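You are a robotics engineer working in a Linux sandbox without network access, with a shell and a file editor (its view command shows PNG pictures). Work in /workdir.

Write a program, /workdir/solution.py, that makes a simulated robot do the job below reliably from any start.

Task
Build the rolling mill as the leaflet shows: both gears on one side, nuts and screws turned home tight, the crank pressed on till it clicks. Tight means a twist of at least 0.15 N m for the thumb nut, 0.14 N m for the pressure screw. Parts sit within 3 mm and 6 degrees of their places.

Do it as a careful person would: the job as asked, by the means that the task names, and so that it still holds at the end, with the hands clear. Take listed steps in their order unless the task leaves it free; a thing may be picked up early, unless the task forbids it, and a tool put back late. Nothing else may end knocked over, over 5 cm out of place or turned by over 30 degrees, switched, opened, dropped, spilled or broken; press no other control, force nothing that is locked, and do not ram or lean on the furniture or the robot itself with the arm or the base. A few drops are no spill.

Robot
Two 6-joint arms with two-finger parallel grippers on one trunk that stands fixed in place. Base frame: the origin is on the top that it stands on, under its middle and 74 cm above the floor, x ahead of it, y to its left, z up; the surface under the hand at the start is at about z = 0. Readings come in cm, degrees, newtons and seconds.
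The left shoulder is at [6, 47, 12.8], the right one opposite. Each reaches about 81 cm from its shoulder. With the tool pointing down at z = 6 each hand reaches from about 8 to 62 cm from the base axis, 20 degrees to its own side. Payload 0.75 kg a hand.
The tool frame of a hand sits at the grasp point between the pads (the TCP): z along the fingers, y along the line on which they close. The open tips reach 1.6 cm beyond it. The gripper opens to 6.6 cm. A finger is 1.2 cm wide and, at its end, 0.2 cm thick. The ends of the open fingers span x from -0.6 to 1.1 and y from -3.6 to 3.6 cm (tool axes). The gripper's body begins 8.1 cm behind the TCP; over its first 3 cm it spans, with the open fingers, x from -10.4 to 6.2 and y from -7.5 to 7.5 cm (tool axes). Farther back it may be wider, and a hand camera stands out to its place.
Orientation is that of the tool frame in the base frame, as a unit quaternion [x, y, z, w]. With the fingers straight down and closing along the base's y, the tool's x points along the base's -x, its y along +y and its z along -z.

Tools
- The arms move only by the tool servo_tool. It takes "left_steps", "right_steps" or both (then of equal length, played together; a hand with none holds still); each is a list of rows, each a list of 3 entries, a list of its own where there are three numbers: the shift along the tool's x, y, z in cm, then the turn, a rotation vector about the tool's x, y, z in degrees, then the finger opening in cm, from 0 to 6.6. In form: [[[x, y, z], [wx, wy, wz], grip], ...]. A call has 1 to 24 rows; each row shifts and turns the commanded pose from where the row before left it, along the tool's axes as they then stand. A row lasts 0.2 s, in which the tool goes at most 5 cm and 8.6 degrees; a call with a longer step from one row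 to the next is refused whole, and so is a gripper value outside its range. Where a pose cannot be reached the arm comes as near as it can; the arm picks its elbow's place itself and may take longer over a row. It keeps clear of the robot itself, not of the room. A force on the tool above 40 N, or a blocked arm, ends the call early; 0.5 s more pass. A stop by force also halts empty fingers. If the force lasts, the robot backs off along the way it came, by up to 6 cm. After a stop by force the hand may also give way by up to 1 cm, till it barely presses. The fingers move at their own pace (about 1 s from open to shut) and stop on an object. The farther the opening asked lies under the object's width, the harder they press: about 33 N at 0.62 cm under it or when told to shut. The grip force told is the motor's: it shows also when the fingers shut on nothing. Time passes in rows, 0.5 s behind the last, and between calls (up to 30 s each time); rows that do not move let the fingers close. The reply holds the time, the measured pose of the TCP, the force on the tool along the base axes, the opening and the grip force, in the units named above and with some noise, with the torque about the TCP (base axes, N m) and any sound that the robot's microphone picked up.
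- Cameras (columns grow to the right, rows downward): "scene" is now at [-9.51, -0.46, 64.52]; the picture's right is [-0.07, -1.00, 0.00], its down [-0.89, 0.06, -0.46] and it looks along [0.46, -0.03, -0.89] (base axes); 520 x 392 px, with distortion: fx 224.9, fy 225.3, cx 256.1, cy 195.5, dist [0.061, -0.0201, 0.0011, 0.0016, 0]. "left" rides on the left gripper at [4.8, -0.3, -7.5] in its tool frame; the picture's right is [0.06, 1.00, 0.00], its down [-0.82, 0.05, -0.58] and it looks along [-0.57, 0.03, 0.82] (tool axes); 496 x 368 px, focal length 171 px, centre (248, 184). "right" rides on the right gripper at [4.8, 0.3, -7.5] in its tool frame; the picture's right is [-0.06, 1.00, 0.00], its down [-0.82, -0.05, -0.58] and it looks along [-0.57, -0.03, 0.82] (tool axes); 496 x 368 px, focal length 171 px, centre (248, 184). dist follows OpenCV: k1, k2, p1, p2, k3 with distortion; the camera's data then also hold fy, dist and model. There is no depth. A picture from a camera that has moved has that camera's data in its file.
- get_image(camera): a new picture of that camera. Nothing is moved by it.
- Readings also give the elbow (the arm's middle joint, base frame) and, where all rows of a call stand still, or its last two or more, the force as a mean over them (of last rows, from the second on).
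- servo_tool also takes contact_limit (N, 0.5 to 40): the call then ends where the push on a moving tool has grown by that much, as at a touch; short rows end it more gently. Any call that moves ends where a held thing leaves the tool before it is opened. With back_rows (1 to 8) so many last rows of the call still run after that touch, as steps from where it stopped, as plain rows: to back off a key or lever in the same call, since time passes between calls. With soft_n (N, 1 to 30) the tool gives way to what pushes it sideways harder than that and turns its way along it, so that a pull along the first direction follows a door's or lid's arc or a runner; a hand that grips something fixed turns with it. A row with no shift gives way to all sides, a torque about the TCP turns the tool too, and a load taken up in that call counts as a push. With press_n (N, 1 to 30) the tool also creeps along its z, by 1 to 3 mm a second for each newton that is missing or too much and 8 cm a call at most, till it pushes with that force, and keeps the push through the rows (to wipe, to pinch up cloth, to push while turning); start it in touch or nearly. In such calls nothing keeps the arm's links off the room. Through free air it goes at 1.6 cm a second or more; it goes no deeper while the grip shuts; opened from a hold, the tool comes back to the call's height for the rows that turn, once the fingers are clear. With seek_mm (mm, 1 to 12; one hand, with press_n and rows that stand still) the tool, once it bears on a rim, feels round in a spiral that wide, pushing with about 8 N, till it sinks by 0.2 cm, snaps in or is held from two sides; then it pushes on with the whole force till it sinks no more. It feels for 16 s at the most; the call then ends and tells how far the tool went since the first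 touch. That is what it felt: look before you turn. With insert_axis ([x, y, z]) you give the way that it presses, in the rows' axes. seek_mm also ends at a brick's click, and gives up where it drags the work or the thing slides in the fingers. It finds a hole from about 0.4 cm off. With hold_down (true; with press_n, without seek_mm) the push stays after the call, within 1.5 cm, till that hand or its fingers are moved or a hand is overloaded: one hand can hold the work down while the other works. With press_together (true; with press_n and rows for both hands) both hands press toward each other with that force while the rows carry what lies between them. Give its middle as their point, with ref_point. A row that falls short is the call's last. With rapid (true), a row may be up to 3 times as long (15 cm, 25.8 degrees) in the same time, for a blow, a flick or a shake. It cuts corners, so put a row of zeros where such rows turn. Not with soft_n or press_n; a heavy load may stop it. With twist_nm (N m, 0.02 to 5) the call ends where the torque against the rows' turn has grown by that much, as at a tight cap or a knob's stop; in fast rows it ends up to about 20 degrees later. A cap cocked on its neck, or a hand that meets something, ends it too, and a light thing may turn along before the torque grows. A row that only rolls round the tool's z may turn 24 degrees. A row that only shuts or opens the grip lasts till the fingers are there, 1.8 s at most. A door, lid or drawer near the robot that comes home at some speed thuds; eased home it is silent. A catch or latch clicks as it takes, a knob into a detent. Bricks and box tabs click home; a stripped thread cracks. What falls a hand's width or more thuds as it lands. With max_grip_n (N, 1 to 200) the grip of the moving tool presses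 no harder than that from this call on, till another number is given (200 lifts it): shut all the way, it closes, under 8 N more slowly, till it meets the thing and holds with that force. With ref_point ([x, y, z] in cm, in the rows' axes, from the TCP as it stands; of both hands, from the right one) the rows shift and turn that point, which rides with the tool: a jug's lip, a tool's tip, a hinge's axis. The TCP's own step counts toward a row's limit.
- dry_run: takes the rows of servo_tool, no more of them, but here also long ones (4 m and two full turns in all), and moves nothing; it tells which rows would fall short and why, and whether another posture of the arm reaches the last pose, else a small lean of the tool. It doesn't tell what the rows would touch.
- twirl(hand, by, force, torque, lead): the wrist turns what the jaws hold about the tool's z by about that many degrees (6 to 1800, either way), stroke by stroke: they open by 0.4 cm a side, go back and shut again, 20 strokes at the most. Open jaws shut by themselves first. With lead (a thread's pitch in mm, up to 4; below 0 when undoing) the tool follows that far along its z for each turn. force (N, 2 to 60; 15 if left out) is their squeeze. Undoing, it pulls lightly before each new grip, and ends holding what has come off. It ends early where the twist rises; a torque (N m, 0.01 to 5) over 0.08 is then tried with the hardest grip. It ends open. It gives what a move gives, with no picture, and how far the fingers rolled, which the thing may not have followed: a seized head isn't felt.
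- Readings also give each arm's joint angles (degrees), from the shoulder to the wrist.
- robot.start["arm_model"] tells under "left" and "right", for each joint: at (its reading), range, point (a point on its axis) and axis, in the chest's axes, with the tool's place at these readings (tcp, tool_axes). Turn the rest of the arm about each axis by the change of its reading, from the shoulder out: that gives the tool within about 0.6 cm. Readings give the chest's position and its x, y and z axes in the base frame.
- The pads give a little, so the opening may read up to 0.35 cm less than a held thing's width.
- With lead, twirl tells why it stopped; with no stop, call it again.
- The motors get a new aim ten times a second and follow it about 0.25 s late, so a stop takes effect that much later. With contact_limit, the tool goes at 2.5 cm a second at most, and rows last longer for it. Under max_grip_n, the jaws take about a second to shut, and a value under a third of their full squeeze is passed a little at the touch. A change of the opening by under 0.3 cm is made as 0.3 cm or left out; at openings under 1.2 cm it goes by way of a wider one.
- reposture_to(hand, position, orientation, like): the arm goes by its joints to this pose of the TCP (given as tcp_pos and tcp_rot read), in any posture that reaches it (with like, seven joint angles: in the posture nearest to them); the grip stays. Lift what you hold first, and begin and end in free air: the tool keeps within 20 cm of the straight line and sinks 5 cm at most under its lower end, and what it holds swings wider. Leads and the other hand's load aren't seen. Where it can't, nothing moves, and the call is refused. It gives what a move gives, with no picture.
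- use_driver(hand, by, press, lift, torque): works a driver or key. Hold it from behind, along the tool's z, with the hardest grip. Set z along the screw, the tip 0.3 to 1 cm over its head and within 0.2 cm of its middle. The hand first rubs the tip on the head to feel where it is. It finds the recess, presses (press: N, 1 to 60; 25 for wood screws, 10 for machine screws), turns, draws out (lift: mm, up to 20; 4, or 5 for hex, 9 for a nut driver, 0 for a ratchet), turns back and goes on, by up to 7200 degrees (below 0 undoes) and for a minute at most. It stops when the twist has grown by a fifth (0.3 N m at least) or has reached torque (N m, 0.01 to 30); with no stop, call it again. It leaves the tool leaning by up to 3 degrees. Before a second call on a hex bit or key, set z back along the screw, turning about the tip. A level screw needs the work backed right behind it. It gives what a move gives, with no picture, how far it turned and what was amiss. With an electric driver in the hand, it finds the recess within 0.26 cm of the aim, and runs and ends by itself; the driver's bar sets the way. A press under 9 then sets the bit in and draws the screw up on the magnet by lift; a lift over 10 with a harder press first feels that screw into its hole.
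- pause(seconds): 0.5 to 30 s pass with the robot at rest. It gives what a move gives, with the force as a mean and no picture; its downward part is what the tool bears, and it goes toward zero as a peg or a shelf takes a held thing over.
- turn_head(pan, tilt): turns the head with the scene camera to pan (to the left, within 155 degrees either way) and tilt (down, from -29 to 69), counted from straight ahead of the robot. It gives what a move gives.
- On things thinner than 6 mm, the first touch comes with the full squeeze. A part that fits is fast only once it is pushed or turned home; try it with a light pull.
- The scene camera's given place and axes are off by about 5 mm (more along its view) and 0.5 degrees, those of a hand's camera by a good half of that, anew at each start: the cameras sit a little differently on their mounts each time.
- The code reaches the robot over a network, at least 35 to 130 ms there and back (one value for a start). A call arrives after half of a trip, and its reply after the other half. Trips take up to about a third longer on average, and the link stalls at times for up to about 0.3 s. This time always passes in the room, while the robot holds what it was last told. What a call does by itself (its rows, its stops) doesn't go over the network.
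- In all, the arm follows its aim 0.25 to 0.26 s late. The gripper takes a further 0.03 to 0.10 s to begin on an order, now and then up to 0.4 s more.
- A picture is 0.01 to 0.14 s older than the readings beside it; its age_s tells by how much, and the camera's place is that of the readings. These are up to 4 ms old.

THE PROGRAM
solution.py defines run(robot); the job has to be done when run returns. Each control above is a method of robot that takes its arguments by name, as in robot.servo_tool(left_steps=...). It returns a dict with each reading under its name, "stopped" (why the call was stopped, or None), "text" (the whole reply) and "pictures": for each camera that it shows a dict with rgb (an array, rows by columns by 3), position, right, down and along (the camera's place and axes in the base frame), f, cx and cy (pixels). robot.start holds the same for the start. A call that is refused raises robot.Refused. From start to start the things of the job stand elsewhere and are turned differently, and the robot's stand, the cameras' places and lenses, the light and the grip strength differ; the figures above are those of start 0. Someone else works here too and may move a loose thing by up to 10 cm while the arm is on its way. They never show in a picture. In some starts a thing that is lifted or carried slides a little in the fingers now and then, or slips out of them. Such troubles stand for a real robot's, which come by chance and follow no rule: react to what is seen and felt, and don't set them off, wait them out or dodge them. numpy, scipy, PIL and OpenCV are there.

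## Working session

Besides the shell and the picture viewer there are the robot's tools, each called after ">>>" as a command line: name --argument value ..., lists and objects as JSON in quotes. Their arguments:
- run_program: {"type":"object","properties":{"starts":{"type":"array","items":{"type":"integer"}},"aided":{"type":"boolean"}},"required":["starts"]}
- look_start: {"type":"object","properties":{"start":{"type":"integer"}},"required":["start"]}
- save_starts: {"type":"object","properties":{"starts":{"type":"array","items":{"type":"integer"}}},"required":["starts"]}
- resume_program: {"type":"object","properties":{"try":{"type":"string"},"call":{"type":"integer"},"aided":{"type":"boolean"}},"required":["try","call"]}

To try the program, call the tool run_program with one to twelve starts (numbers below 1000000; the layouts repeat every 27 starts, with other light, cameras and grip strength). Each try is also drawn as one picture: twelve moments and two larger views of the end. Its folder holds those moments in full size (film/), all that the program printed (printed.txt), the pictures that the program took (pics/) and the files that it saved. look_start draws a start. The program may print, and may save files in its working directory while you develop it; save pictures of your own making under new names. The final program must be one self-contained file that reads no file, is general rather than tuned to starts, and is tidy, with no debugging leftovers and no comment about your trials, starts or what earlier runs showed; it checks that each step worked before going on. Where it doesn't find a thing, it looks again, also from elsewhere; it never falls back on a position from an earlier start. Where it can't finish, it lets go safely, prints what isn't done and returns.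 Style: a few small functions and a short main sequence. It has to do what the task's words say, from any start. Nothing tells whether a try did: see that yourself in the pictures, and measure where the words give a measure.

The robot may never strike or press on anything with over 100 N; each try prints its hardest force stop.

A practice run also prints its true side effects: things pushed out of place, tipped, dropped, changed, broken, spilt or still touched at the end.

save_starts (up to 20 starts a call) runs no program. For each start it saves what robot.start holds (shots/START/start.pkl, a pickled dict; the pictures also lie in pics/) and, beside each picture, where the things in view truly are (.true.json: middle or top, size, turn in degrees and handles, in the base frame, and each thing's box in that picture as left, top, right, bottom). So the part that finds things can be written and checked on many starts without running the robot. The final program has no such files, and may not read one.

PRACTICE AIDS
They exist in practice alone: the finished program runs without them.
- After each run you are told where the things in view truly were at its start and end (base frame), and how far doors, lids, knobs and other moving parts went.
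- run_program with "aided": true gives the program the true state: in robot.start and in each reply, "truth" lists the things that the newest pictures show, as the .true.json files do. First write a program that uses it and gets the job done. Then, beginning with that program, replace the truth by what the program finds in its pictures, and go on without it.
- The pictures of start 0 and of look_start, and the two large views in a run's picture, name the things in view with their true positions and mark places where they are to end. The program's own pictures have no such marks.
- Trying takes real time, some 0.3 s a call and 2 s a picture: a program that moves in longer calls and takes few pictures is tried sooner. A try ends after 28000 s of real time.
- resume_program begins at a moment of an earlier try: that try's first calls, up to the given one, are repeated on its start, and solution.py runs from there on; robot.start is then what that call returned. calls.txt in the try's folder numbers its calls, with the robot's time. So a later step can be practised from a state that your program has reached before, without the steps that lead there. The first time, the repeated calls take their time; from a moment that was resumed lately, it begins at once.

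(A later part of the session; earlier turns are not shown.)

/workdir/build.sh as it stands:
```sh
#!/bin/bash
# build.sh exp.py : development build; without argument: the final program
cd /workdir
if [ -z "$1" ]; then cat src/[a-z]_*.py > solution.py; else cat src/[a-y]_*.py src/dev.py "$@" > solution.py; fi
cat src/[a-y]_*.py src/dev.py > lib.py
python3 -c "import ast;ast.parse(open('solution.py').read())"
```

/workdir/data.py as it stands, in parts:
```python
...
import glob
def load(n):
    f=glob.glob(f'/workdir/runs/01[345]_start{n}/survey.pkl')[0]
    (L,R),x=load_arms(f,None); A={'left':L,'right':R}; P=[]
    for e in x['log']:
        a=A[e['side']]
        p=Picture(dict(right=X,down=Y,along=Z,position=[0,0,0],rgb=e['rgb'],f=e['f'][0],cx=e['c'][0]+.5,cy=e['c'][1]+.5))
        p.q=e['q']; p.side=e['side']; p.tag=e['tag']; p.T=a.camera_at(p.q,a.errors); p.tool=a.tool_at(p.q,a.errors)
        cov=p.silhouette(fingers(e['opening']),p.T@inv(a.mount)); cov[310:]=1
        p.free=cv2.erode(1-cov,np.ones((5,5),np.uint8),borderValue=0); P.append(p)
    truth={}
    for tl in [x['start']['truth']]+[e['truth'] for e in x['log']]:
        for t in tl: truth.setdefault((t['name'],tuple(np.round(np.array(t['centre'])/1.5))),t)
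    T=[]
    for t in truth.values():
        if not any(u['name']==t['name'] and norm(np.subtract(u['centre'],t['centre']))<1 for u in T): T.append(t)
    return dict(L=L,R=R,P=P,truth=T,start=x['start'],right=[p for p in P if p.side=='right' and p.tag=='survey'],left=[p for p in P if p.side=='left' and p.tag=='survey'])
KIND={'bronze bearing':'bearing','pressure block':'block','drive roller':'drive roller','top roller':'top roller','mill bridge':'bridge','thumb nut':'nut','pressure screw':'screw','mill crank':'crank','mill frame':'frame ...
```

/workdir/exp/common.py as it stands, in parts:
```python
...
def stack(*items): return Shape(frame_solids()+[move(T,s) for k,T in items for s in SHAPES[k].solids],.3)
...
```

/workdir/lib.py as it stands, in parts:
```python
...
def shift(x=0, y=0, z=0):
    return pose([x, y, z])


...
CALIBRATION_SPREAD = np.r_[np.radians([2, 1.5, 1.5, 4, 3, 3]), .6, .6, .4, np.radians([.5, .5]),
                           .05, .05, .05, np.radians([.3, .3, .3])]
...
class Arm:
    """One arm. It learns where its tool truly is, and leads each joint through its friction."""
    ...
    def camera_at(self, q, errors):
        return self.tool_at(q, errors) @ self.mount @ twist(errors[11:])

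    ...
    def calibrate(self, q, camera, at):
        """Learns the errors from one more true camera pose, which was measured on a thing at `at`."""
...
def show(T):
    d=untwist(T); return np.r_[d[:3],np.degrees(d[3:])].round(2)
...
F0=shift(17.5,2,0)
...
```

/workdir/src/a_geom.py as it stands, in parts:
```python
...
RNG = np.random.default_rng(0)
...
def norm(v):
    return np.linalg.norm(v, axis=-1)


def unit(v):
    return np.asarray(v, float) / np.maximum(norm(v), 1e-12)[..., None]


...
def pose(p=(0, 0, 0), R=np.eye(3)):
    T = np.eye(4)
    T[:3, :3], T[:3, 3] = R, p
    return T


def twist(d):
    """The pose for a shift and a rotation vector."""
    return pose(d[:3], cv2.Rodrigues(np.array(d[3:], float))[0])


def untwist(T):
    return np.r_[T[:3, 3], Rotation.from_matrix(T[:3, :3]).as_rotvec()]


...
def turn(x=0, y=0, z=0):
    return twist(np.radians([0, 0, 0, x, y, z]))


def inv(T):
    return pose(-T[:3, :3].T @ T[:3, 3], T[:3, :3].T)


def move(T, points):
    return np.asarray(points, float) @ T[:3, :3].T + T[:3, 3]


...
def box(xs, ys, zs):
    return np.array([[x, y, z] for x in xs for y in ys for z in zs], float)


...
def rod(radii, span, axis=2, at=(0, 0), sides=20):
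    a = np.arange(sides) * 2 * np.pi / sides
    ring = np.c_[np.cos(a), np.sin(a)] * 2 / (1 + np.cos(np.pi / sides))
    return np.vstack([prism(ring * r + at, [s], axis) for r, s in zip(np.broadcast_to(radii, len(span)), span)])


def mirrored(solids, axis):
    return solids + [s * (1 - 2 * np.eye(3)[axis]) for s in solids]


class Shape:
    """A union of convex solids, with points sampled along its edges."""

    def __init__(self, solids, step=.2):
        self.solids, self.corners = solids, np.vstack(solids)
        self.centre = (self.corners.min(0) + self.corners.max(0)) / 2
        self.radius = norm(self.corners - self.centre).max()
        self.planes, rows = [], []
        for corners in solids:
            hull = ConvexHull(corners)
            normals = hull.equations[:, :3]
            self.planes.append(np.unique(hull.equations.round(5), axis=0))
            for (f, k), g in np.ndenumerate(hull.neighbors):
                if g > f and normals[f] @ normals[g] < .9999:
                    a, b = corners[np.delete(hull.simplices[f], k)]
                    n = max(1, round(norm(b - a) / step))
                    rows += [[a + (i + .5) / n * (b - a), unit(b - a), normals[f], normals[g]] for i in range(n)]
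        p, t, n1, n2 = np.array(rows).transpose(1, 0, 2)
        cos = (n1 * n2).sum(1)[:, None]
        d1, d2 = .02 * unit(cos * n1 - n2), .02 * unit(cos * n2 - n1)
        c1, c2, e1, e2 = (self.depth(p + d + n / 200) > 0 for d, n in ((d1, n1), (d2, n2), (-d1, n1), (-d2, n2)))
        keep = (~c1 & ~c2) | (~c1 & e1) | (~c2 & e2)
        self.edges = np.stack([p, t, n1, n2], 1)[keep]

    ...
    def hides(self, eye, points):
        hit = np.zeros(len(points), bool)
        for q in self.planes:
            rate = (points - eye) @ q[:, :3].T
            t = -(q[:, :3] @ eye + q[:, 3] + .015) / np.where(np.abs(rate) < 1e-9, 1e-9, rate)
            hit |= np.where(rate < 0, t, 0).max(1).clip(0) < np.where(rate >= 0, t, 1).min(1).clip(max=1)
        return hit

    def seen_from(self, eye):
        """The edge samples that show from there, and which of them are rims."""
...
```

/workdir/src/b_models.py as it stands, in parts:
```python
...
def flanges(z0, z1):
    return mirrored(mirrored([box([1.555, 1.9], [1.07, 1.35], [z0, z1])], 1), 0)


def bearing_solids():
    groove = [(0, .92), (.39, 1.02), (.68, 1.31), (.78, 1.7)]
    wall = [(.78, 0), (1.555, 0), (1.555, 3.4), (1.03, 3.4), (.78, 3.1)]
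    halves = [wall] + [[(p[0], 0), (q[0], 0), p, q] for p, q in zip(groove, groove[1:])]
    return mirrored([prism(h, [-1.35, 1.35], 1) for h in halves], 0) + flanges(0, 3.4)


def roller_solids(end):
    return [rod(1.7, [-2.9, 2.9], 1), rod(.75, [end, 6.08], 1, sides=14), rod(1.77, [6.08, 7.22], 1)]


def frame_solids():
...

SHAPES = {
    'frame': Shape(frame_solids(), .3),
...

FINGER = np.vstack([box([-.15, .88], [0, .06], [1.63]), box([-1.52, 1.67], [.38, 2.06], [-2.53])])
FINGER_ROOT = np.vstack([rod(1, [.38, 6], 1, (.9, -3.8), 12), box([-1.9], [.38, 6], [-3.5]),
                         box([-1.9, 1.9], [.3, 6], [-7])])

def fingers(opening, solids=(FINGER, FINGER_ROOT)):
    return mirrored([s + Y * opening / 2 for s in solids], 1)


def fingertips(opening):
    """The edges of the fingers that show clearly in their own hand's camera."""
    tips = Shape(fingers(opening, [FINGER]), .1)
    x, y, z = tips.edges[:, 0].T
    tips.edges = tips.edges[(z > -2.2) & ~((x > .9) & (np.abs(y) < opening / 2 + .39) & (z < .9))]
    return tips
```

View /workdir/v/a.png

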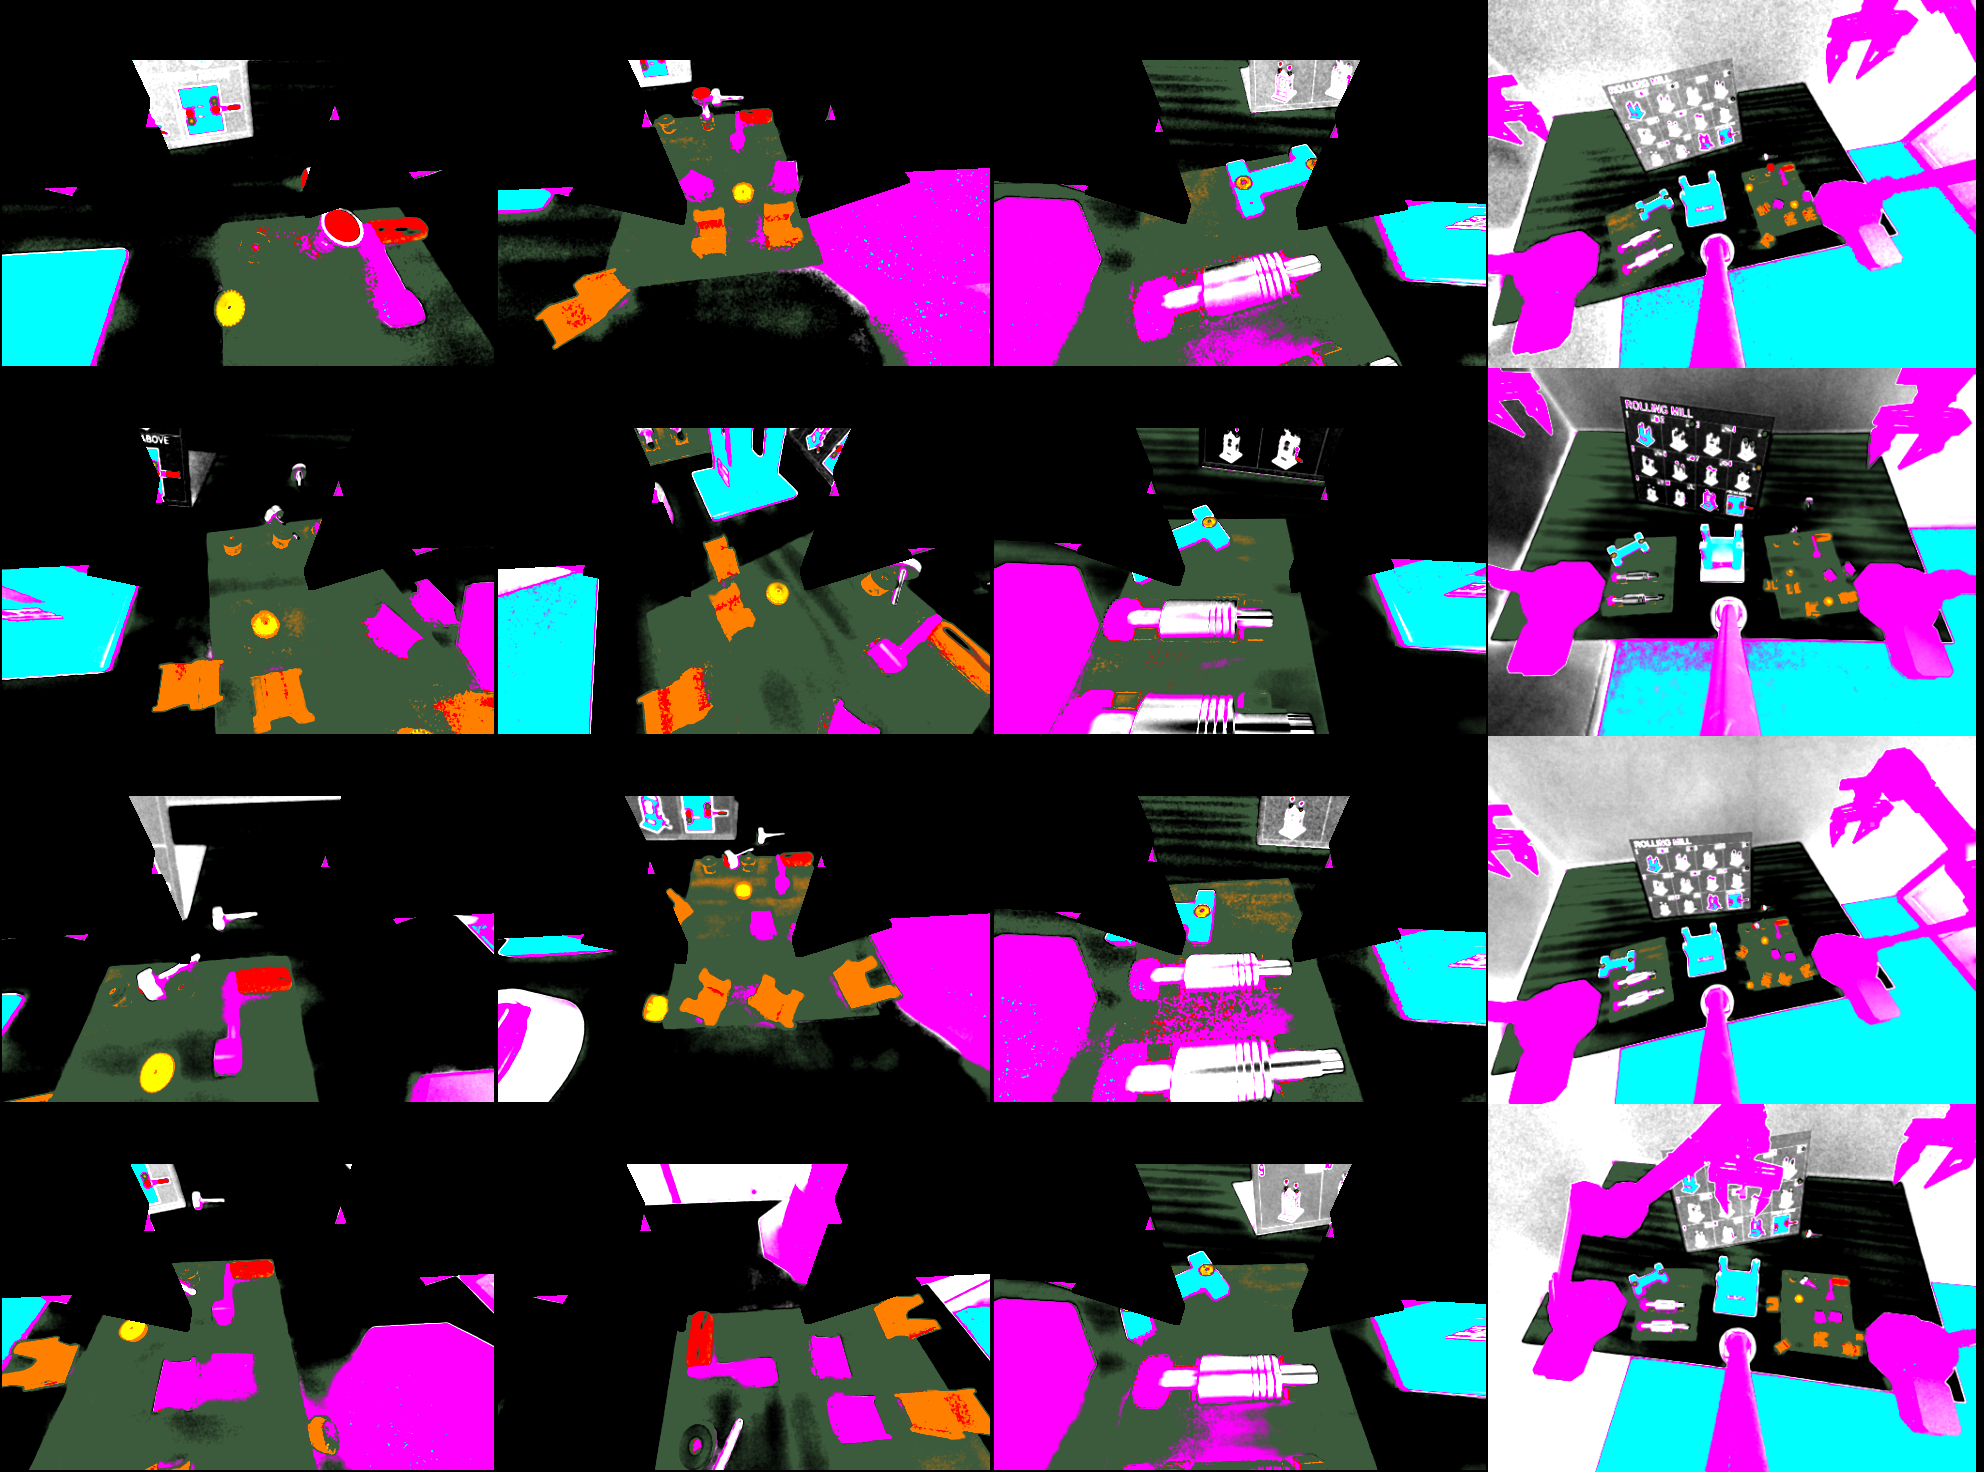

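```bash
cd /workdir; python3 - <<'EOF'
import re
s=open('src/a_geom.py').read()
old=s[s.index('class Shape:'):s.index('        for corners in solids:\n            hull')]
new='''class Shape:
    """A union of convex solids, each of one colour, with points sampled along its edges."""

    def __init__(self, solids, colours=0, step=.2):
        self.solids, self.corners, self.colours = solids, np.vstack(solids), np.broadcast_to(colours, len(solids))
        self.centre = (self.corners.min(0) + self.corners.max(0)) / 2
        self.radius = norm(self.corners - self.centre).max()
        self.planes, rows = [], []
'''
s=s.replace(old,new); open('src/a_geom.py','w').write(s)
s=open('src/b_models.py').read()
old=s[s.index("SHAPES = {"):s.index("FINGER = ")]
new='''def cradles():
    return mirrored([box([x + s * .85, x + s * 1.55], [3.6, 5.2], [.8, 3.2]) for x in (-8.5, -2) for s in (-1, 1)], 1)


TABLE, WOOD, BRONZE, BRASS, BLACK, PALE, RED, TEAL = range(8)
SHAPES = {
    'frame': Shape(frame_solids(), [TEAL] * 8 + [PALE] * 4, .3),
    'fittings board': Shape([box([-13, 13], [-10.5, 10.5], [0, .8])]
                            + [rod(1.2, [.8, 3], 2, (9.5, y), 12) for y in (.8, 7.2)], WOOD, .4),
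    'roller board': Shape([box([-12, 12], [-9.5, 9.5], [0, .8])] + cradles(), WOOD, .4),
    'bearing': Shape(bearing_solids(), BRONZE, .15),
    'block': Shape([box([-1.555, 1.555], [-1.35, 1.35], [1, 2.2]), box([-.75, .75], [-1.35, 1.35], [0, 1])]
                   + flanges(1, 2.2), BLACK, .15),
    'drive roller': Shape(roller_solids(-6.17) + [rod(.56, [-7.7, -6.17], 1, sides=12)], [PALE, PALE, BLACK, PALE]),
    'top roller': Shape(roller_solids(-5.8), [PALE, PALE, BLACK]),
    'bridge': Shape([box([-1.36, 1.36], [-3.3, 3.3], [0, 1.4])] + mirrored(
        [box([-3.6, 3.6], [3.3, 5.5], [0, 1.4]), rod(.82, [1.4, 1.8], 2, (0, 4.4), 16)], 1), [TEAL] + [TEAL, BRASS] * 2),
    'nut': Shape([rod(.8, [0, .35], sides=16), rod(1.08, [.35, 1.4], sides=16)], BRASS, .15),
    'screw': Shape([rod(.3, [0, 4.8], sides=10), rod(1.45, [4.8, 5.85]), rod(1.2, [5.85, 6])], [PALE, PALE, RED], .15),
    'crank': Shape([rod(1.17, [0, 2.05]), box([1, 6.75], [-.73, .73], [1.13, 1.84]),
                    rod([.8, 1.17, 1.17, .8], [1.9, 2.2, 6.95, 7.25], 2, (6, 0), 16)], [BLACK, BLACK, RED]),
}

'''
s=s.replace(old,new).replace("Shape(fingers(opening, [FINGER]), .1)","Shape(fingers(opening, [FINGER]), BLACK, .1)")
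s=s.replace("box([-1.9], [.38, 6], [-3.5]),\n                         box([-1.9, 1.9], [.3, 6], [-7])])","box([-2.1], [.25, 6], [-3.2]),\n                         box([-2.5, 1.9], [.2, 6], [-7])])")
open('src/b_models.py','w').write(s)
EOF
cat > src/c_vision.py <<'EOF'

# ---------------------------------------------------------------- pictures

def ramp(x,w): return np.clip(.5+x/w,0,1)
def colour_shares(smooth, wood):
    l=np.log(smooth+4)-wood; a,b,v=l[...,0]-l[...,2],l[...,0]-l[...,1],l.mean(-1)
    w=a-(.05-.42*np.maximum(v,-1.4))
    warm,cool=ramp(w-.35,.2),ramp(-w-.27-.3*ramp(-v-1.5,1),.15)
    yellow=ramp(.33*(a-.6)-b,.1); red=ramp(b-.55*a-.12,.1)*ramp(b-.35,.1); teal=ramp(-b-.38,.1); dark=ramp(-v-.7,.4)
    wd=(1-warm)*(1-cool)*(1-red)
    return np.stack([wd*ramp(.12-a,.15),wd*ramp(a-.12,.15),warm*(1-yellow)*(1-red),warm*yellow+.5*warm*(1-yellow),cool*(1-teal)*dark,cool*(1-teal)*(1-dark),red,teal]).astype(np.float32)


def sample(image, uv):
    uv = np.asarray(uv, np.float32)
    values = cv2.remap(image, uv.reshape(len(uv), -1, 2), None, cv2.INTER_LINEAR)
    return values.reshape(uv.shape[:-1] + image.shape[2:])


class Picture:
    """A picture with its camera's pose T; `free` marks the pixels that the hand does not cover."""

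    def __init__(self, data):
        R = Rotation.from_matrix(np.c_[data['right'], data['down'], data['along']]).as_matrix()
        self.T, self.rgb = pose(data['position'], R), data['rgb']
        self.f = np.array([data['f'], data.get('fy', data['f'])])
        self.c = np.array([data['cx'], data['cy']]) - .5
        self.dist = np.array(data.get('dist', np.zeros(5)), float)
        self.smooth = cv2.GaussianBlur(self.rgb.astype(np.float32), (0, 0), .6)
        self.free = np.ones(self.rgb.shape[:2], np.uint8)
        self.shares = None

    def wood_tone(self):
        """The colour of the lit table top, against which all other colours are judged."""
        uv = self.project(np.mgrid[0:45:.5, -40:40:.5, :1].reshape(3, -1).T)[:, None]
        tone = np.log(sample(self.smooth, uv)[sample(self.free, uv) > 0] + 4)
        tone = tone[np.abs(tone[:, 0] - tone[:, 2] - .65) < .55]
        return np.median(tone[tone.mean(1) > np.percentile(tone.mean(1), 60)], 0)

    def project(self, points):
        p = (points - self.T[:3, 3]) @ self.T[:3, :3]
        xy = p[:, :2] / np.maximum(p[:, 2:], .1)
        if self.dist.any():
            k1, k2, p1, p2, _ = self.dist
            r = np.minimum((xy ** 2).sum(1, keepdims=True), 4)
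            xy = xy * (1 + r * (k1 + r * k2) + 2 * xy @ [[p2], [p1]]) + r * [p2, p1]
        return xy * self.f + self.c

    def sees(self, points):
        return sample(self.free, self.project(points)[:, None])[:, 0] > 0

    def paint(self, shape, T):
        """The shape's colour at each pixel of a window round it (-1 beside it), and the window's corner."""
        points = move(T, shape.corners)
        uv = self.project(points).clip(-400, 900)
        corner, cuts = np.floor(uv.min(0)), np.cumsum([0] + [len(s) for s in shape.solids])
        window = np.full((np.ceil(uv.max(0)) - corner + 1).astype(int)[::-1], -1, np.int16)
        pixels = np.round((uv - corner) * 8).astype(np.int32)
        for k in np.argsort(-np.add.reduceat(norm(points - self.T[:3, 3]), cuts[:-1]) / np.diff(cuts)):
            cv2.fillConvexPoly(window, cv2.convexHull(pixels[cuts[k]:cuts[k + 1]]), int(shape.colours[k]), shift=3)
        return window, corner

    def silhouette(self, solids, T):
        mask = np.zeros_like(self.free)
        for corners in solids:
            points = move(T, corners)
            if ((points - self.T[:3, 3]) @ self.T[:3, 2]).max() > .3:
                uv = np.round(self.project(points).clip(-3000, 3000) * 8).astype(np.int32)
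                cv2.fillConvexPoly(mask, cv2.convexHull(uv), 1, shift=3)
        return mask

    def votes(self, shape, T, offsets):
        """For each offset of the shape: the pixels in it that have its colour, less those that have not."""
        window, corner = self.paint(shape, T)
        centre = move(T, shape.centre)
        shifts = self.project(centre + offsets) - self.project(centre[None])
        r = min(int(np.abs(shifts).max()) + 1, 80)
        M, size = np.c_[np.eye(2), r - corner], (window.shape[1] + 2 * r, window.shape[0] + 2 * r)
        free, total = cv2.warpAffine(self.free, M, size, flags=cv2.INTER_NEAREST), 0
        for colour in set(shape.colours):
            share = cv2.warpAffine(self.shares[colour], M, size, flags=cv2.INTER_NEAREST)
            total += cv2.matchTemplate((2 * share - 1) * free, np.float32(window == colour), cv2.TM_CCORR)
        return sample(total, shifts[:, None] + r)[:, 0], (free[r:-r, r:-r] * (window >= 0)).sum()

    def outline(self, shape, T, others=()):
        """The shape's visible edge points, their pixels, their outward normals there and which are rims."""
        eye = self.T[:3, 3]
        edges, rim = shape.seen_from(move(inv(T), eye))
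        if not len(edges):
            return np.zeros((0, 3)), np.zeros((0, 2)), np.zeros((0, 2)), rim
        p, t, n1, n2 = edges.transpose(1, 0, 2)
        uv, along, out = (self.project(move(T, p + .05 * d)) for d in (0, t, n1 + n2))
        normals = unit(along - uv) @ [[0, 1], [-1, 0]]
        normals *= np.where((normals * (out - uv)).sum(1) < 0, -1, 1)[:, None]
        depth = (move(T, p) - eye) @ self.T[:3, 2]
        ok = (depth > 1) & (norm(along - uv) * depth > .01 * self.f[0]) & self.sees(move(T, p))
        for other, place in others:
            ok &= ~other.hides(move(inv(place), eye), move(inv(place) @ T, p))
        return p[ok], uv[ok], normals[ok], rim[ok]

    def nearest_edges(self, uv, normals, rim, colours, reach):
        """How far along each normal the nearest step in the picture lies, and how clear it is (0 to 1)."""
        r = max(2.5 * reach, 2)
        d = np.arange(-r - 1.5, r + 1.51, .5)
        lines = uv[:, None] + d[:, None] * normals[:, None]
        side = (normals @ [[0, 1], [-1, 0]])[:, None]
        profile = sum(sample(self.smooth, lines + k * side) for k in (-1, 0, 1)) / 3
        g = norm(profile[:, 3:-1] - profile[:, 1:-3]) * (sample(self.free, lines[:, 2:-2]) > 0)
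        before, here, after = g[:, :-2], g[:, 1:-1], g[:, 2:]
        clear = (here >= after) * (here > before) * here ** 2 / (here ** 2 + 25)
        weight = np.exp(-.3 * (d[3:-3] / reach) ** 2)
        if self.shares is not None:
            own = sum(sample(self.shares[colour], lines) for colour in set(colours))
            weight = weight * (1 + 3 * rim[:, None] * (own[:, :-6] - own[:, 6:]).clip(-.2, 1))
        k = np.arange(len(uv)), (clear * weight).argmax(1)
        fine = .25 * (before - after)[k] / np.minimum((before - 2 * here + after)[k], -1e-6)
        return d[3:-3][k[1]] + fine.clip(-.5, .5), clear[k]


def fit(pictures, shape, T, spread=(2, 2, 2, .15, .15, .15), reaches=(4, 3, 2, 1.5, 1, 1), others=()):
    """Moves the shape from about T onto the pictures' edges. Gives its pose and the share of rims that match."""
    start, prior = T, np.diag(1 / np.square(spread))
    for reach in reaches:
        rows = []
        for picture in pictures:
            p, uv, normals, rim = picture.outline(shape, T, others)
            if len(p):
                C = inv(picture.T) @ T
                seen = move(C, p)
                a = normals * picture.f / seen[:, 2:]
                G = np.c_[a, -(a * seen[:, :2]).sum(1) / seen[:, 2]] @ C[:3, :3]
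                rows.append((np.c_[G, np.cross(p, G)], *picture.nearest_edges(uv, normals, rim, shape.colours, reach), rim))
        if sum(row[3].sum() for row in rows) < 10:
            return T, 0
        J, gap, clear, rim = map(np.concatenate, zip(*rows))
        off, step = untwist(inv(start) @ T), np.zeros(6)
        for _ in range(4):
            weight = clear / (reach ** 2 + ((gap - J @ step) / .4) ** 2)
            step = np.linalg.solve(J.T @ (J * weight[:, None]) + prior, J.T @ (weight * gap) - prior @ off)
        T = T @ twist(step)
    return T, np.mean((clear * (np.abs(gap - J @ step) < .7))[rim])


def search(pictures, shape, T, scatter, tries, good, **options):
    """Fits from T and from poses scattered round it, till one fit is good."""
    best = T, -1
    for k in range(tries):
        guess = T @ twist(RNG.normal(size=6) * scatter * (k > 0))
        best = max(best, fit(pictures, shape, guess, **options), key=lambda found: found[1])
        if best[1] > good:
            break
    return best


def fill(pictures, shape, T):
    """How much of the shape shows in its own colours, from -1 to 1."""
    votes, areas = zip(*(picture.votes(shape, T, np.zeros((1, 3))) for picture in pictures))
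    return np.sum(votes) / max(sum(areas), 1)


def lattice(reach, step):
    return np.stack(np.meshgrid(*(np.arange(-(r // step), r // step + 1) * step for r in reach)), -1).reshape(-1, 3)


def best_pose(pictures, shape, centre, turns, offsets, keep=4, **options):
    """Tries the shape in all these turns near the centre and fits the best of them. Gives pose and score."""
    ranked = []
    for R in turns:
        T = pose(centre - R @ shape.centre, R)
        votes = sum(picture.votes(shape, T, offsets)[0] for picture in pictures)
        ranked.append((-votes.max(), pose(offsets[votes.argmax()]) @ T))
    found = [fit(pictures, shape, T, **options) for _, T in sorted(ranked, key=lambda r: r[0])[:keep]]
    return max(((T, (match + fill(pictures, shape, T)) / 2) for T, match in found), key=lambda f: f[1])
EOF
./build.sh exp/common.py exp/e9.py
python3 - <<'EOF'
s=open('/workdir/data.py').read()
s=s.replace("    truth={}\n","""    S=Picture(x['start']['pictures']['scene']); S.wood=S.wood_tone(); S.side=S.tag='scene'
    W={k:np.median([p.wood_tone() for p in P if p.side==k and p.tag=='mount'],0) for k in A}
    for p in P: p.wood=W[p.side]
    for p in P+[S]:
        if p.tag in tags: p.shares=colour_shares(p.smooth,p.wood)
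    truth={}
""").replace("def load(n):","def load(n,tags=('survey','scene')):").replace("return dict(L=L,","return dict(S=S,L=L,")
s+='''
def views(P,c,k=5):
    P=[p for p in P if p.sees(c+box(*[[-1.3,1.3]]*3)).all()]
    return sorted(P,key=lambda p:norm(p.T[:3,3]-c))[:k]
'''
open('/workdir/data.py','w').write(s)
EOF
cat > t7.py <<'EOF'
from data import *
import sys
OUT={}
def up(u):
    return Rotation.align_vectors([Z],[u])[0].as_matrix()
for n in range(int(sys.argv[1]),27,2):
    d=load(n); OUT[n]=[]
    for t in d['truth']:
        k=KIND.get(t['name'],t['name']); c=np.array(t['centre'])
        if k not in SHAPES: continue
        sh=SHAPES[k]; side='left' if c[1]>0 else 'right'
        if k=='frame': continue
        if 'board' in k:
            T,m=fit(d[side],sh,pose([*c[:2],0.1])@turn(z=t['yaw']+90),(.5,.5,.3,.01,.01,.02),(5,4,3,2,1.5,1)); OUT[n].append((k,T,m,t)); continue
        P=views(d[side],c); c=c+[-.03,.17*np.sign(c[1]),.15]
        if not P: print(n,k,'unseen',c); continue
        if 'roller' in k: turns=[turn(z=y)[:3,:3] for y in range(-30,40,5)]
        elif k=='crank': turns=[(turn(z=t['yaw'])@turn(x=90))[:3,:3]]
        elif t['tilt']==0: turns=[turn(z=t['yaw']+90)[:3,:3]]
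        elif k in('nut','screw'): turns=[(turn(z=y)@turn(y=t['tilt']))[:3,:3] for y in range(0,360,12)]
        else: turns=[(turn(z=y)@turn(y=t['tilt'])@turn(z=t['yaw']+90-y+e))[:3,:3] for y in range(0,360,30) for e in (range(-90,90,15) if t['tilt']>30 else (0,))]
        T,m=best_pose(P,sh,c,turns,lattice((.31,.31,.31),.1),3,reaches=(3,2,1.5,1,1))
        OUT[n].append((k,T,m,t))
    print(n,' '.join(f'{k[:2]}{m:.2f}' for k,T,m,t in OUT[n]),flush=True)
pickle.dump(OUT,open(f'v/gt{sys.argv[1]}.pkl','wb'))
EOF
export OMP_NUM_THREADS=1 OPENBLAS_NUM_THREADS=1; time (python3 t7.py 0 > v/o0 & python3 t7.py 1 > v/o1; wait); cat v/o0 v/o1
```

```text
0 be0.64 be0.59 be0.54 be0.62 bl0.62 bl0.60 dr0.28 to0.19 br0.59 nu0.69 sc0.36 nu0.79 sc0.28 cr0.60 fi0.57 ro0.39
2 be0.56 be0.64 be0.58 be0.57 bl0.65 bl0.58 dr0.46 to0.46 br0.66 nu0.38 sc0.40 nu0.39 sc0.33 cr0.49 ro0.54 fi0.60
4 be0.67 be0.62 be0.58 be0.65 bl0.70 bl0.62 dr0.46 to0.52 br0.68 nu0.57 sc0.42 nu0.72 sc0.47 cr0.55 ro0.49 fi0.62
6 be0.58 be0.57 be0.64 be0.59 bl0.47 bl0.33 dr0.29 to0.39 br0.56 nu0.41 sc0.16 nu0.50 sc0.23 cr0.37 fi0.61 ro0.52
8 be0.56 be0.46 be0.44 be0.53 bl0.63 bl0.54 dr0.58 to0.53 br0.69 nu0.74 sc0.26 nu0.75 sc0.49 cr0.54 fi0.61 ro0.61
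10 be0.66 be0.50 be0.48 be0.74 bl0.70 bl0.61 dr0.29 to0.29 br0.55 nu0.63 sc0.45 nu0.74 sc0.47 cr0.59 fi0.70 ro0.46
12 be0.49 be0.54 be0.46 be0.56 bl0.51 bl0.46 dr0.48 to0.46 br0.65 nu0.48 sc0.39 nu0.74 sc0.29 cr0.43 fi0.41 ro0.53
14 be0.64 be0.62 be0.64 be0.66 bl0.66 bl0.54 dr0.54 to0.43 br0.73 nu0.67 sc0.61 nu0.60 sc0.19 cr0.50 fi0.73 ro0.50
16 be0.57 be0.57 be0.59 be0.63 bl0.63 bl0.63 dr0.54 to0.53 br0.68 nu0.74 sc0.45 nu0.73 sc0.32 cr0.67 fi0.68 ro0.49
18 be0.64 be0.54 be0.55 be0.58 bl0.71 bl0.61 dr0.42 to0.41 br0.65 nu0.46 sc0.49 nu0.51 sc0.52 cr0.60 ro0.52 fi0.75
20 be0.63 be0.54 be0.54 be0.59 bl0.59 bl0.42 dr0.39 to0.33 br0.57 nu0.68 sc0.39 nu0.33 sc0.26 cr0.46 fi0.59 ro0.63
22 be0.52 be0.41 be0.40 be0.49 bl0.70 bl0.67 dr0.64 to0.56 br0.66 nu0.67 sc0.48 nu0.71 sc0.30 cr0.64 fi0.74 ro0.52
24 be0.63 be0.58 be0.48 be0.66 bl0.65 bl0.56 dr0.62 to0.44 br0.64 nu0.75 sc0.20 nu0.19 sc0.42 cr0.60 ro0.46 fi0.61
26 be0.62 be0.60 be0.61 be0.63 bl0.58 bl0.54 dr0.11 to0.06 br0.43 nu0.51 sc0.46 nu0.56 sc0.34 cr0.58 fi0.63 ro0.47
1 be0.61 be0.63 be0.55 be0.55 bl0.50 bl0.62 dr0.43 to0.35 br0.52 nu0.67 sc0.51 nu0.57 sc0.35 cr0.39 fi0.71 ro0.66
3 be0.52 be0.35 be0.46 be0.45 bl0.51 bl0.52 dr0.53 to0.40 br0.63 nu0.67 sc0.29 nu0.52 sc0.38 cr0.52 fi0.38 ro0.53
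5 be0.58 be0.52 be0.47 be0.62 bl0.62 bl0.45 dr0.51 to0.50 br0.68 nu0.67 sc0.44 nu0.55 sc0.33 cr0.52 fi0.60 ro0.63
7 be0.69 be0.53 be0.50 be0.49 bl0.74 bl0.74 dr0.47 to0.45 br0.69 nu0.73 sc0.34 nu0.72 sc0.49 cr0.59 fi0.67 ro0.51
9 be0.55 be0.48 be0.56 be0.51 bl0.56 bl0.55 dr0.35 to0.35 br0.63 nu0.74 sc0.57 nu0.64 sc0.59 cr0.55 fi0.55 ro0.55
11 be0.70 be0.64 be0.59 be0.61 bl0.68 bl0.64 dr0.72 to0.52 br0.70 nu0.76 sc0.48 nu0.77 sc0.50 cr0.65 fi0.56 ro0.50
13 be0.56 be0.43 be0.44 be0.57 bl0.45 bl0.29 dr0.60 to0.45 br0.64 nu0.63 sc0.39 nu0.51 sc0.33 cr0.35 fi0.43 ro0.58
15 be0.66 be0.56 be0.58 be0.65 bl0.70 bl0.63 dr0.48 to0.53 br0.70 nu0.76 sc0.40 nu0.50 sc0.36 cr0.63 ro0.61 fi0.69
17 be0.64 be0.42 be0.36 be0.48 bl0.70 bl0.51 dr0.72 to0.64 br0.69 nu0.68 sc0.41 nu0.63 sc0.44 cr0.69 fi0.62 ro0.48
19 be0.61 be0.62 be0.59 be0.64 bl0.55 bl0.50 dr0.57 to0.52 br0.65 nu0.48 sc0.36 nu0.31 sc0.30 cr0.41 fi0.52 ro0.54
21 be0.53 be0.52 be0.60 be0.63 bl0.67 bl0.58 dr0.71 to0.56 br0.65 nu0.75 sc0.44 nu0.82 sc0.31 cr0.61 fi0.54 ro0.49
23 be0.33 be0.47 be0.43 be0.48 bl0.56 bl0.53 dr0.61 to0.59 br0.71 nu0.52 sc0.38 nu0.73 sc0.23 cr0.61 ro0.52 fi0.64
25 be0.54 be0.54 be0.49 be0.55 bl0.62 bl0.60 dr0.53 to0.50 br0.68 nu0.74 sc0.25 nu0.81 sc0.44 cr0.54 fi0.66 ro0.66
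real	0m25.921s
user	0m49.259s
sys	0m0.849s
```

```bash
cd /workdir; cat > t8.py <<'EOF'
from data import *
import sys
GT={**pickle.load(open('v/gt0.pkl','rb')),**pickle.load(open('v/gt1.pkl','rb'))}
R={}
for n in range(int(sys.argv[1]),27,2):
    d=load(n,('survey','frame'))
    for side,a in(('right',d['R']),('left',d['L'])):
        P=[p for p in d['P'] if p.side==side and p.tag=='frame']
        for it in range(3):
            S=[]; ms=[]
            for p in P:
                p.T=a.camera_at(p.q,a.errors); F,m=fit([p],SHAPES['frame'],F0,reaches=(4,3,2,1.5,1,1)); ms.append(m)
                C=F0@inv(F)@p.T; S.append((p.q,C,m))
            a.sightings=[]
            for q,C,m in S: a.calibrate(q,C,[17.5,2,9])
        res=[show(inv(pose([17.5,2,9]))@C@inv(a.camera_at(q,a.errors))@pose([17.5,2,9])) for q,C,m in S]
        # camera poses of the survey views from the truly placed things
        solids=[];cols=[]
        for k,T,m,t in GT[n]:
            if (t['centre'][1]>0)!=(side=='left') or t['tilt']!=0 or k=='screw': continue
            Tt=pose(t['centre'])@turn(z=t['yaw']+90)@pose(-SHAPES[k].centre); solids+=[move(Tt,s) for s in SHAPES[k].solids]; cols+=list(SHAPES[k].colours)
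        W=Shape(solids,cols,.3); V=[]
        for p in d[side]:
            p.T=a.camera_at(p.q,a.errors); T,m=fit([p],W,shift(0,.15*a.sign,.15),(1,1,1,.02,.02,.02),reaches=(3,2,1.5,1,1)); V.append((p.q,inv(T)@p.T,m))
        R[n,side]=dict(S=S,V=V,errors=a.errors,mount=a.mount,shoulder=a.shoulder)
        print(n,side,np.round(ms,2),np.abs(res).max(0),np.round(np.median([v[2] for v in V]),2),flush=True)
pickle.dump(R,open(f'v/cal{sys.argv[1]}.pkl','wb'))
EOF
export OMP_NUM_THREADS=1 OPENBLAS_NUM_THREADS=1; time (python3 t8.py 0 > v/o0 & python3 t8.py 1 > v/o1; wait); head -14 v/o0; head -14 v/o1; python3 -c "
import pickle,numpy as np
np.set_printoptions(suppress=True,precision=2,linewidth=200)
R={**pickle.load(open('v/cal0.pkl','rb')),**pickle.load(open('v/cal1.pkl','rb'))}
u=np.r_[[57.3]*6,1,1,1,57.3,57.3,1,1,1,57.3,57.3,57.3]
for s in('left','right'):
    E=np.array([v['errors'] for k,v in R.items() if k[1]==s])*u; print(s,E.mean(0),E.std(0),sep='\n')
"
```

```text
0 right [0.69 0.73 0.76 0.74 0.71 0.71] [0.05 0.06 0.04 0.37 0.14 0.2 ] 0.66
0 left [0.65 0.64 0.71 0.66 0.69 0.56] [0.05 0.2  0.06 0.3  0.13 0.48] 0.58
2 right [0.84 0.86 0.91 0.79 0.83 0.73] [0.04 0.04 0.06 0.41 0.14 0.17] 0.71
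2 left [0.85 0.87 0.93 0.75 0.87 0.76] [0.04 0.1  0.05 0.37 0.1  0.08] 0.72
4 right [0.75 0.82 0.81 0.81 0.79 0.75] [0.03 0.11 0.05 0.63 0.09 0.29] 0.65
4 left [0.82 0.75 0.85 0.81 0.81 0.71] [0.05 0.1  0.07 0.18 0.1  0.16] 0.66
6 right [0.81 0.86 0.89 0.74 0.83 0.73] [0.05 0.04 0.13 0.22 0.11 0.23] 0.64
6 left [0.9  0.9  0.9  0.75 0.85 0.78] [0.07 0.06 0.06 0.32 0.21 0.4 ] 0.72
8 right [0.7  0.75 0.78 0.72 0.73 0.67] [0.04 0.07 0.06 0.3  0.12 0.18] 0.57
8 left [0.81 0.82 0.89 0.7  0.84 0.71] [0.04 0.09 0.07 0.3  0.2  0.12] 0.66
10 right [0.75 0.81 0.76 0.81 0.73 0.74] [0.04 0.02 0.07 0.3  0.15 0.14] 0.68
10 left [0.77 0.79 0.82 0.77 0.81 0.66] [0.12 0.08 0.11 0.34 0.27 0.19] 0.75
12 right [0.65 0.65 0.68 0.59 0.64 0.56] [0.05 0.03 0.09 0.28 0.13 0.27] 0.53
12 left [0.79 0.78 0.85 0.7  0.83 0.73] [0.05 0.05 0.07 0.3  0.22 0.16] 0.68
1 right [0.82 0.86 0.89 0.8  0.83 0.77] [0.03 0.08 0.06 0.49 0.16 0.25] 0.66
1 left [0.84 0.84 0.92 0.74 0.86 0.72] [0.03 0.09 0.13 0.33 0.19 0.17] 0.73
3 right [0.6  0.69 0.65 0.69 0.64 0.65] [0.08 0.07 0.06 0.35 0.24 0.3 ] 0.55
3 left [0.83 0.8  0.89 0.74 0.84 0.71] [0.07 0.06 0.07 0.2  0.15 0.31] 0.69
5 right [0.73 0.73 0.72 0.73 0.77 0.7 ] [0.05 0.05 0.05 0.62 0.22 0.16] 0.64
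5 left [0.83 0.83 0.86 0.84 0.83 0.67] [0.05 0.09 0.09 0.21 0.12 0.12] 0.73
7 right [0.8  0.81 0.84 0.75 0.78 0.66] [0.03 0.05 0.09 0.31 0.1  0.13] 0.67
7 left [0.86 0.82 0.88 0.78 0.83 0.73] [0.04 0.06 0.06 0.34 0.11 0.13] 0.71
9 right [0.67 0.68 0.71 0.64 0.67 0.61] [0.04 0.07 0.08 0.34 0.18 0.13] 0.53
9 left [0.83 0.76 0.88 0.73 0.84 0.68] [0.02 0.06 0.05 0.18 0.16 0.12] 0.65
11 right [0.75 0.75 0.79 0.82 0.74 0.73] [0.04 0.02 0.04 0.67 0.19 0.16] 0.62
11 left [0.87 0.79 0.86 0.74 0.84 0.73] [0.03 0.1  0.08 0.28 0.18 0.16] 0.7
13 right [0.6  0.68 0.66 0.64 0.64 0.52] [0.07 0.13 0.08 0.27 0.17 0.49] 0.51
13 left [0.83 0.77 0.84 0.8  0.81 0.73] [0.07 0.1  0.08 0.25 0.2  0.18] 0.71
left
[ 0.02  1.01 -0.13  0.16 -1.16  0.29 -0.38  0.4   0.6  -0.34 -0.12  0.01  0.02 -0.01  0.11  0.03  0.01]
[0.64 0.33 0.36 1.97 1.47 2.05 0.49 0.18 0.16 0.12 0.1  0.02 0.02 0.01 0.09 0.09 0.1 ]
right
[ 0.01  0.52  0.09 -0.04 -0.58  0.36 -0.13 -0.16  0.55 -0.16 -0.13 -0.01  0.02 -0.01  0.08 -0.03  0.01]
[0.85 0.26 0.3  2.46 1.77 2.05 0.52 0.2  0.16 0.12 0.09 0.04 0.02 0.02 0.1  0.14 0.09]
real	1m6.834s
user	2m3.873s
sys	0m0.996s
```

```bash
cd /workdir; cat > t9.py <<'EOF'
from data import *
R={**pickle.load(open('v/cal0.pkl','rb')),**pickle.load(open('v/cal1.pkl','rb'))}
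u=np.r_[[57.3]*6,1,1,1,57.3,57.3,1,1,1,57.3,57.3,57.3]
for side in('right','left'):
    E=[];RS=[]
    for n in range(3,27):
        r=R[n,side]; a=Arm.__new__(Arm); a.mount=r['mount']; a.shoulder=r['shoulder']
        obs=[(q,C,np.array([17.5,2,9]),1) for q,C,m in r['S']]+[(q,C,C[:3,3]*[1,1,0]+[0,0,2],.6*(m>.4)+1e-3) for q,C,m in r['V']]
        def gaps(e): return np.array([untwist(pose(-at)@a.camera_at(q,e)@inv(C)@pose(at)) for q,C,at,w in obs])
        W=np.array([o[3] for o in obs])[:,None]
        e=least_squares(lambda e:np.r_[np.ravel(gaps(e)*W/np.repeat([.05,.004],3)),e/CALIBRATION_SPREAD],r['errors'],x_scale=CALIBRATION_SPREAD,loss='soft_l1',f_scale=2,max_nfev=10).x
        E.append(e*u); RS.append(gaps(e)*[1,1,1,57.3,57.3,57.3])
    print(side,np.mean(E,0),np.std(E,0),sep='\n')
    RS=[x for x in RS if len(x)==len(RS[0])]
    print(np.c_[np.median(RS,0),1.48*np.median(np.abs(RS-np.median(RS,0)),0)])
EOF
time python3 t9.py
```

```text
right
[-0.1   0.1  -0.22  0.21  0.3   0.28 -0.   -0.03  0.06 -0.   -0.13  0.01 -0.01 -0.03  0.04  0.03 -0.  ]
[0.76 0.24 0.22 2.38 1.6  2.1  0.54 0.17 0.07 0.08 0.12 0.05 0.03 0.03 0.1  0.13 0.13]
[[-0.02  0.04  0.    0.45 -0.12  0.12  0.02  0.06  0.04  0.15  0.08  0.15]
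 [ 0.03  0.1  -0.02  0.22 -0.07 -0.06  0.04  0.04  0.02  0.13  0.06  0.09]
 [ 0.01  0.06 -0.08  0.45 -0.02  0.07  0.03  0.05  0.04  0.13  0.1   0.12]
 [-0.02  0.    0.03 -0.04 -0.08 -0.06  0.02  0.02  0.03  0.07  0.09  0.09]
 [-0.01 -0.01 -0.04 -0.   -0.    0.04  0.01  0.01  0.02  0.09  0.07  0.08]
 [ 0.04 -0.05  0.01 -0.05  0.04 -0.01  0.02  0.02  0.02  0.11  0.11  0.1 ]
 [-0.02 -0.01  0.    0.11  0.14 -0.01  0.03  0.03  0.04  0.14  0.07  0.16]
 [-0.01 -0.03  0.   -0.03  0.18  0.01  0.03  0.06  0.05  0.2   0.2   0.16]
 [-0.03 -0.03  0.01 -0.02  0.1  -0.03  0.03  0.03  0.03  0.18  0.19  0.13]
 [-0.02  0.    0.08  0.16  0.15 -0.06  0.02  0.03  0.04  0.12  0.12  0.08]
 [-0.02 -0.03  0.04  0.01  0.04 -0.03  0.02  0.03  0.06  0.21  0.16  0.05]
 [ 0.02 -0.03  0.    0.05 -0.03 -0.    0.04  0.05  0.04  0.11  0.15  0.05]
 [ 0.02 -0.02  0.01 -0.07 -0.17 -0.03  0.03  0.03  0.04  0.14  0.25  0.09]
 [ 0.01 -0.01 -0.01  0.09 -0.11 -0.06  0.02  0.03  0.06  0.25  0.14  0.09]
 [ 0.    0.    0.05  0.05 -0.1  -0.    0.03  0.03  0.06  0.12  0.08  0.08]
 [-0.02 -0.05  0.04 -0.06 -0.06 -0.05  0.03  0.05  0.04  0.23  0.17  0.1 ]
 [ 0.02 -0.03  0.01  0.01 -0.02 -0.05  0.04  0.03  0.02  0.2   0.11  0.13]]
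left
[-0.06  0.32 -0.01  0.08 -0.75  0.16 -0.22  0.14  0.18  0.05  0.06 -0.01  0.02 -0.02  0.16 -0.02  0.01]
[0.63 0.27 0.35 1.97 1.43 2.13 0.55 0.19 0.09 0.14 0.13 0.03 0.02 0.02 0.1  0.1  0.13]
[[-0.01 -0.1  -0.03 -0.22  0.    0.06  0.03  0.03  0.06  0.12  0.08  0.09]
 [-0.01 -0.08  0.01 -0.38 -0.02  0.08  0.05  0.04  0.02  0.21  0.07  0.1 ]
 [ 0.01 -0.09 -0.02 -0.37  0.07 -0.05  0.03  0.03  0.04  0.14  0.09  0.11]
 [-0.05  0.01  0.03  0.04 -0.06  0.13  0.02  0.02  0.02  0.13  0.06  0.08]
 [ 0.    0.03 -0.06  0.07  0.06 -0.04  0.02  0.01  0.02  0.1   0.05  0.07]
 [ 0.06  0.07  0.04  0.05  0.05 -0.01  0.01  0.02  0.02  0.08  0.11  0.11]
 [-0.01  0.07 -0.01  0.1   0.13 -0.08  0.05  0.04  0.07  0.26  0.25  0.25]
 [-0.01  0.08  0.02  0.21 -0.11 -0.11  0.02  0.03  0.09  0.34  0.38  0.27]
 [-0.03  0.01 -0.    0.09  0.01  0.01  0.03  0.03  0.03  0.17  0.12  0.18]
 [-0.02  0.01 -0.01  0.1  -0.02  0.03  0.05  0.02  0.07  0.15  0.11  0.21]
 [ 0.03  0.06  0.03  0.2  -0.05 -0.14  0.03  0.03  0.02  0.22  0.26  0.14]
 [ 0.03  0.03  0.02  0.05 -0.13 -0.02  0.02  0.03  0.08  0.13  0.32  0.21]]
real	0m10.200s
user	0m10.326s
sys	0m0.036s
```

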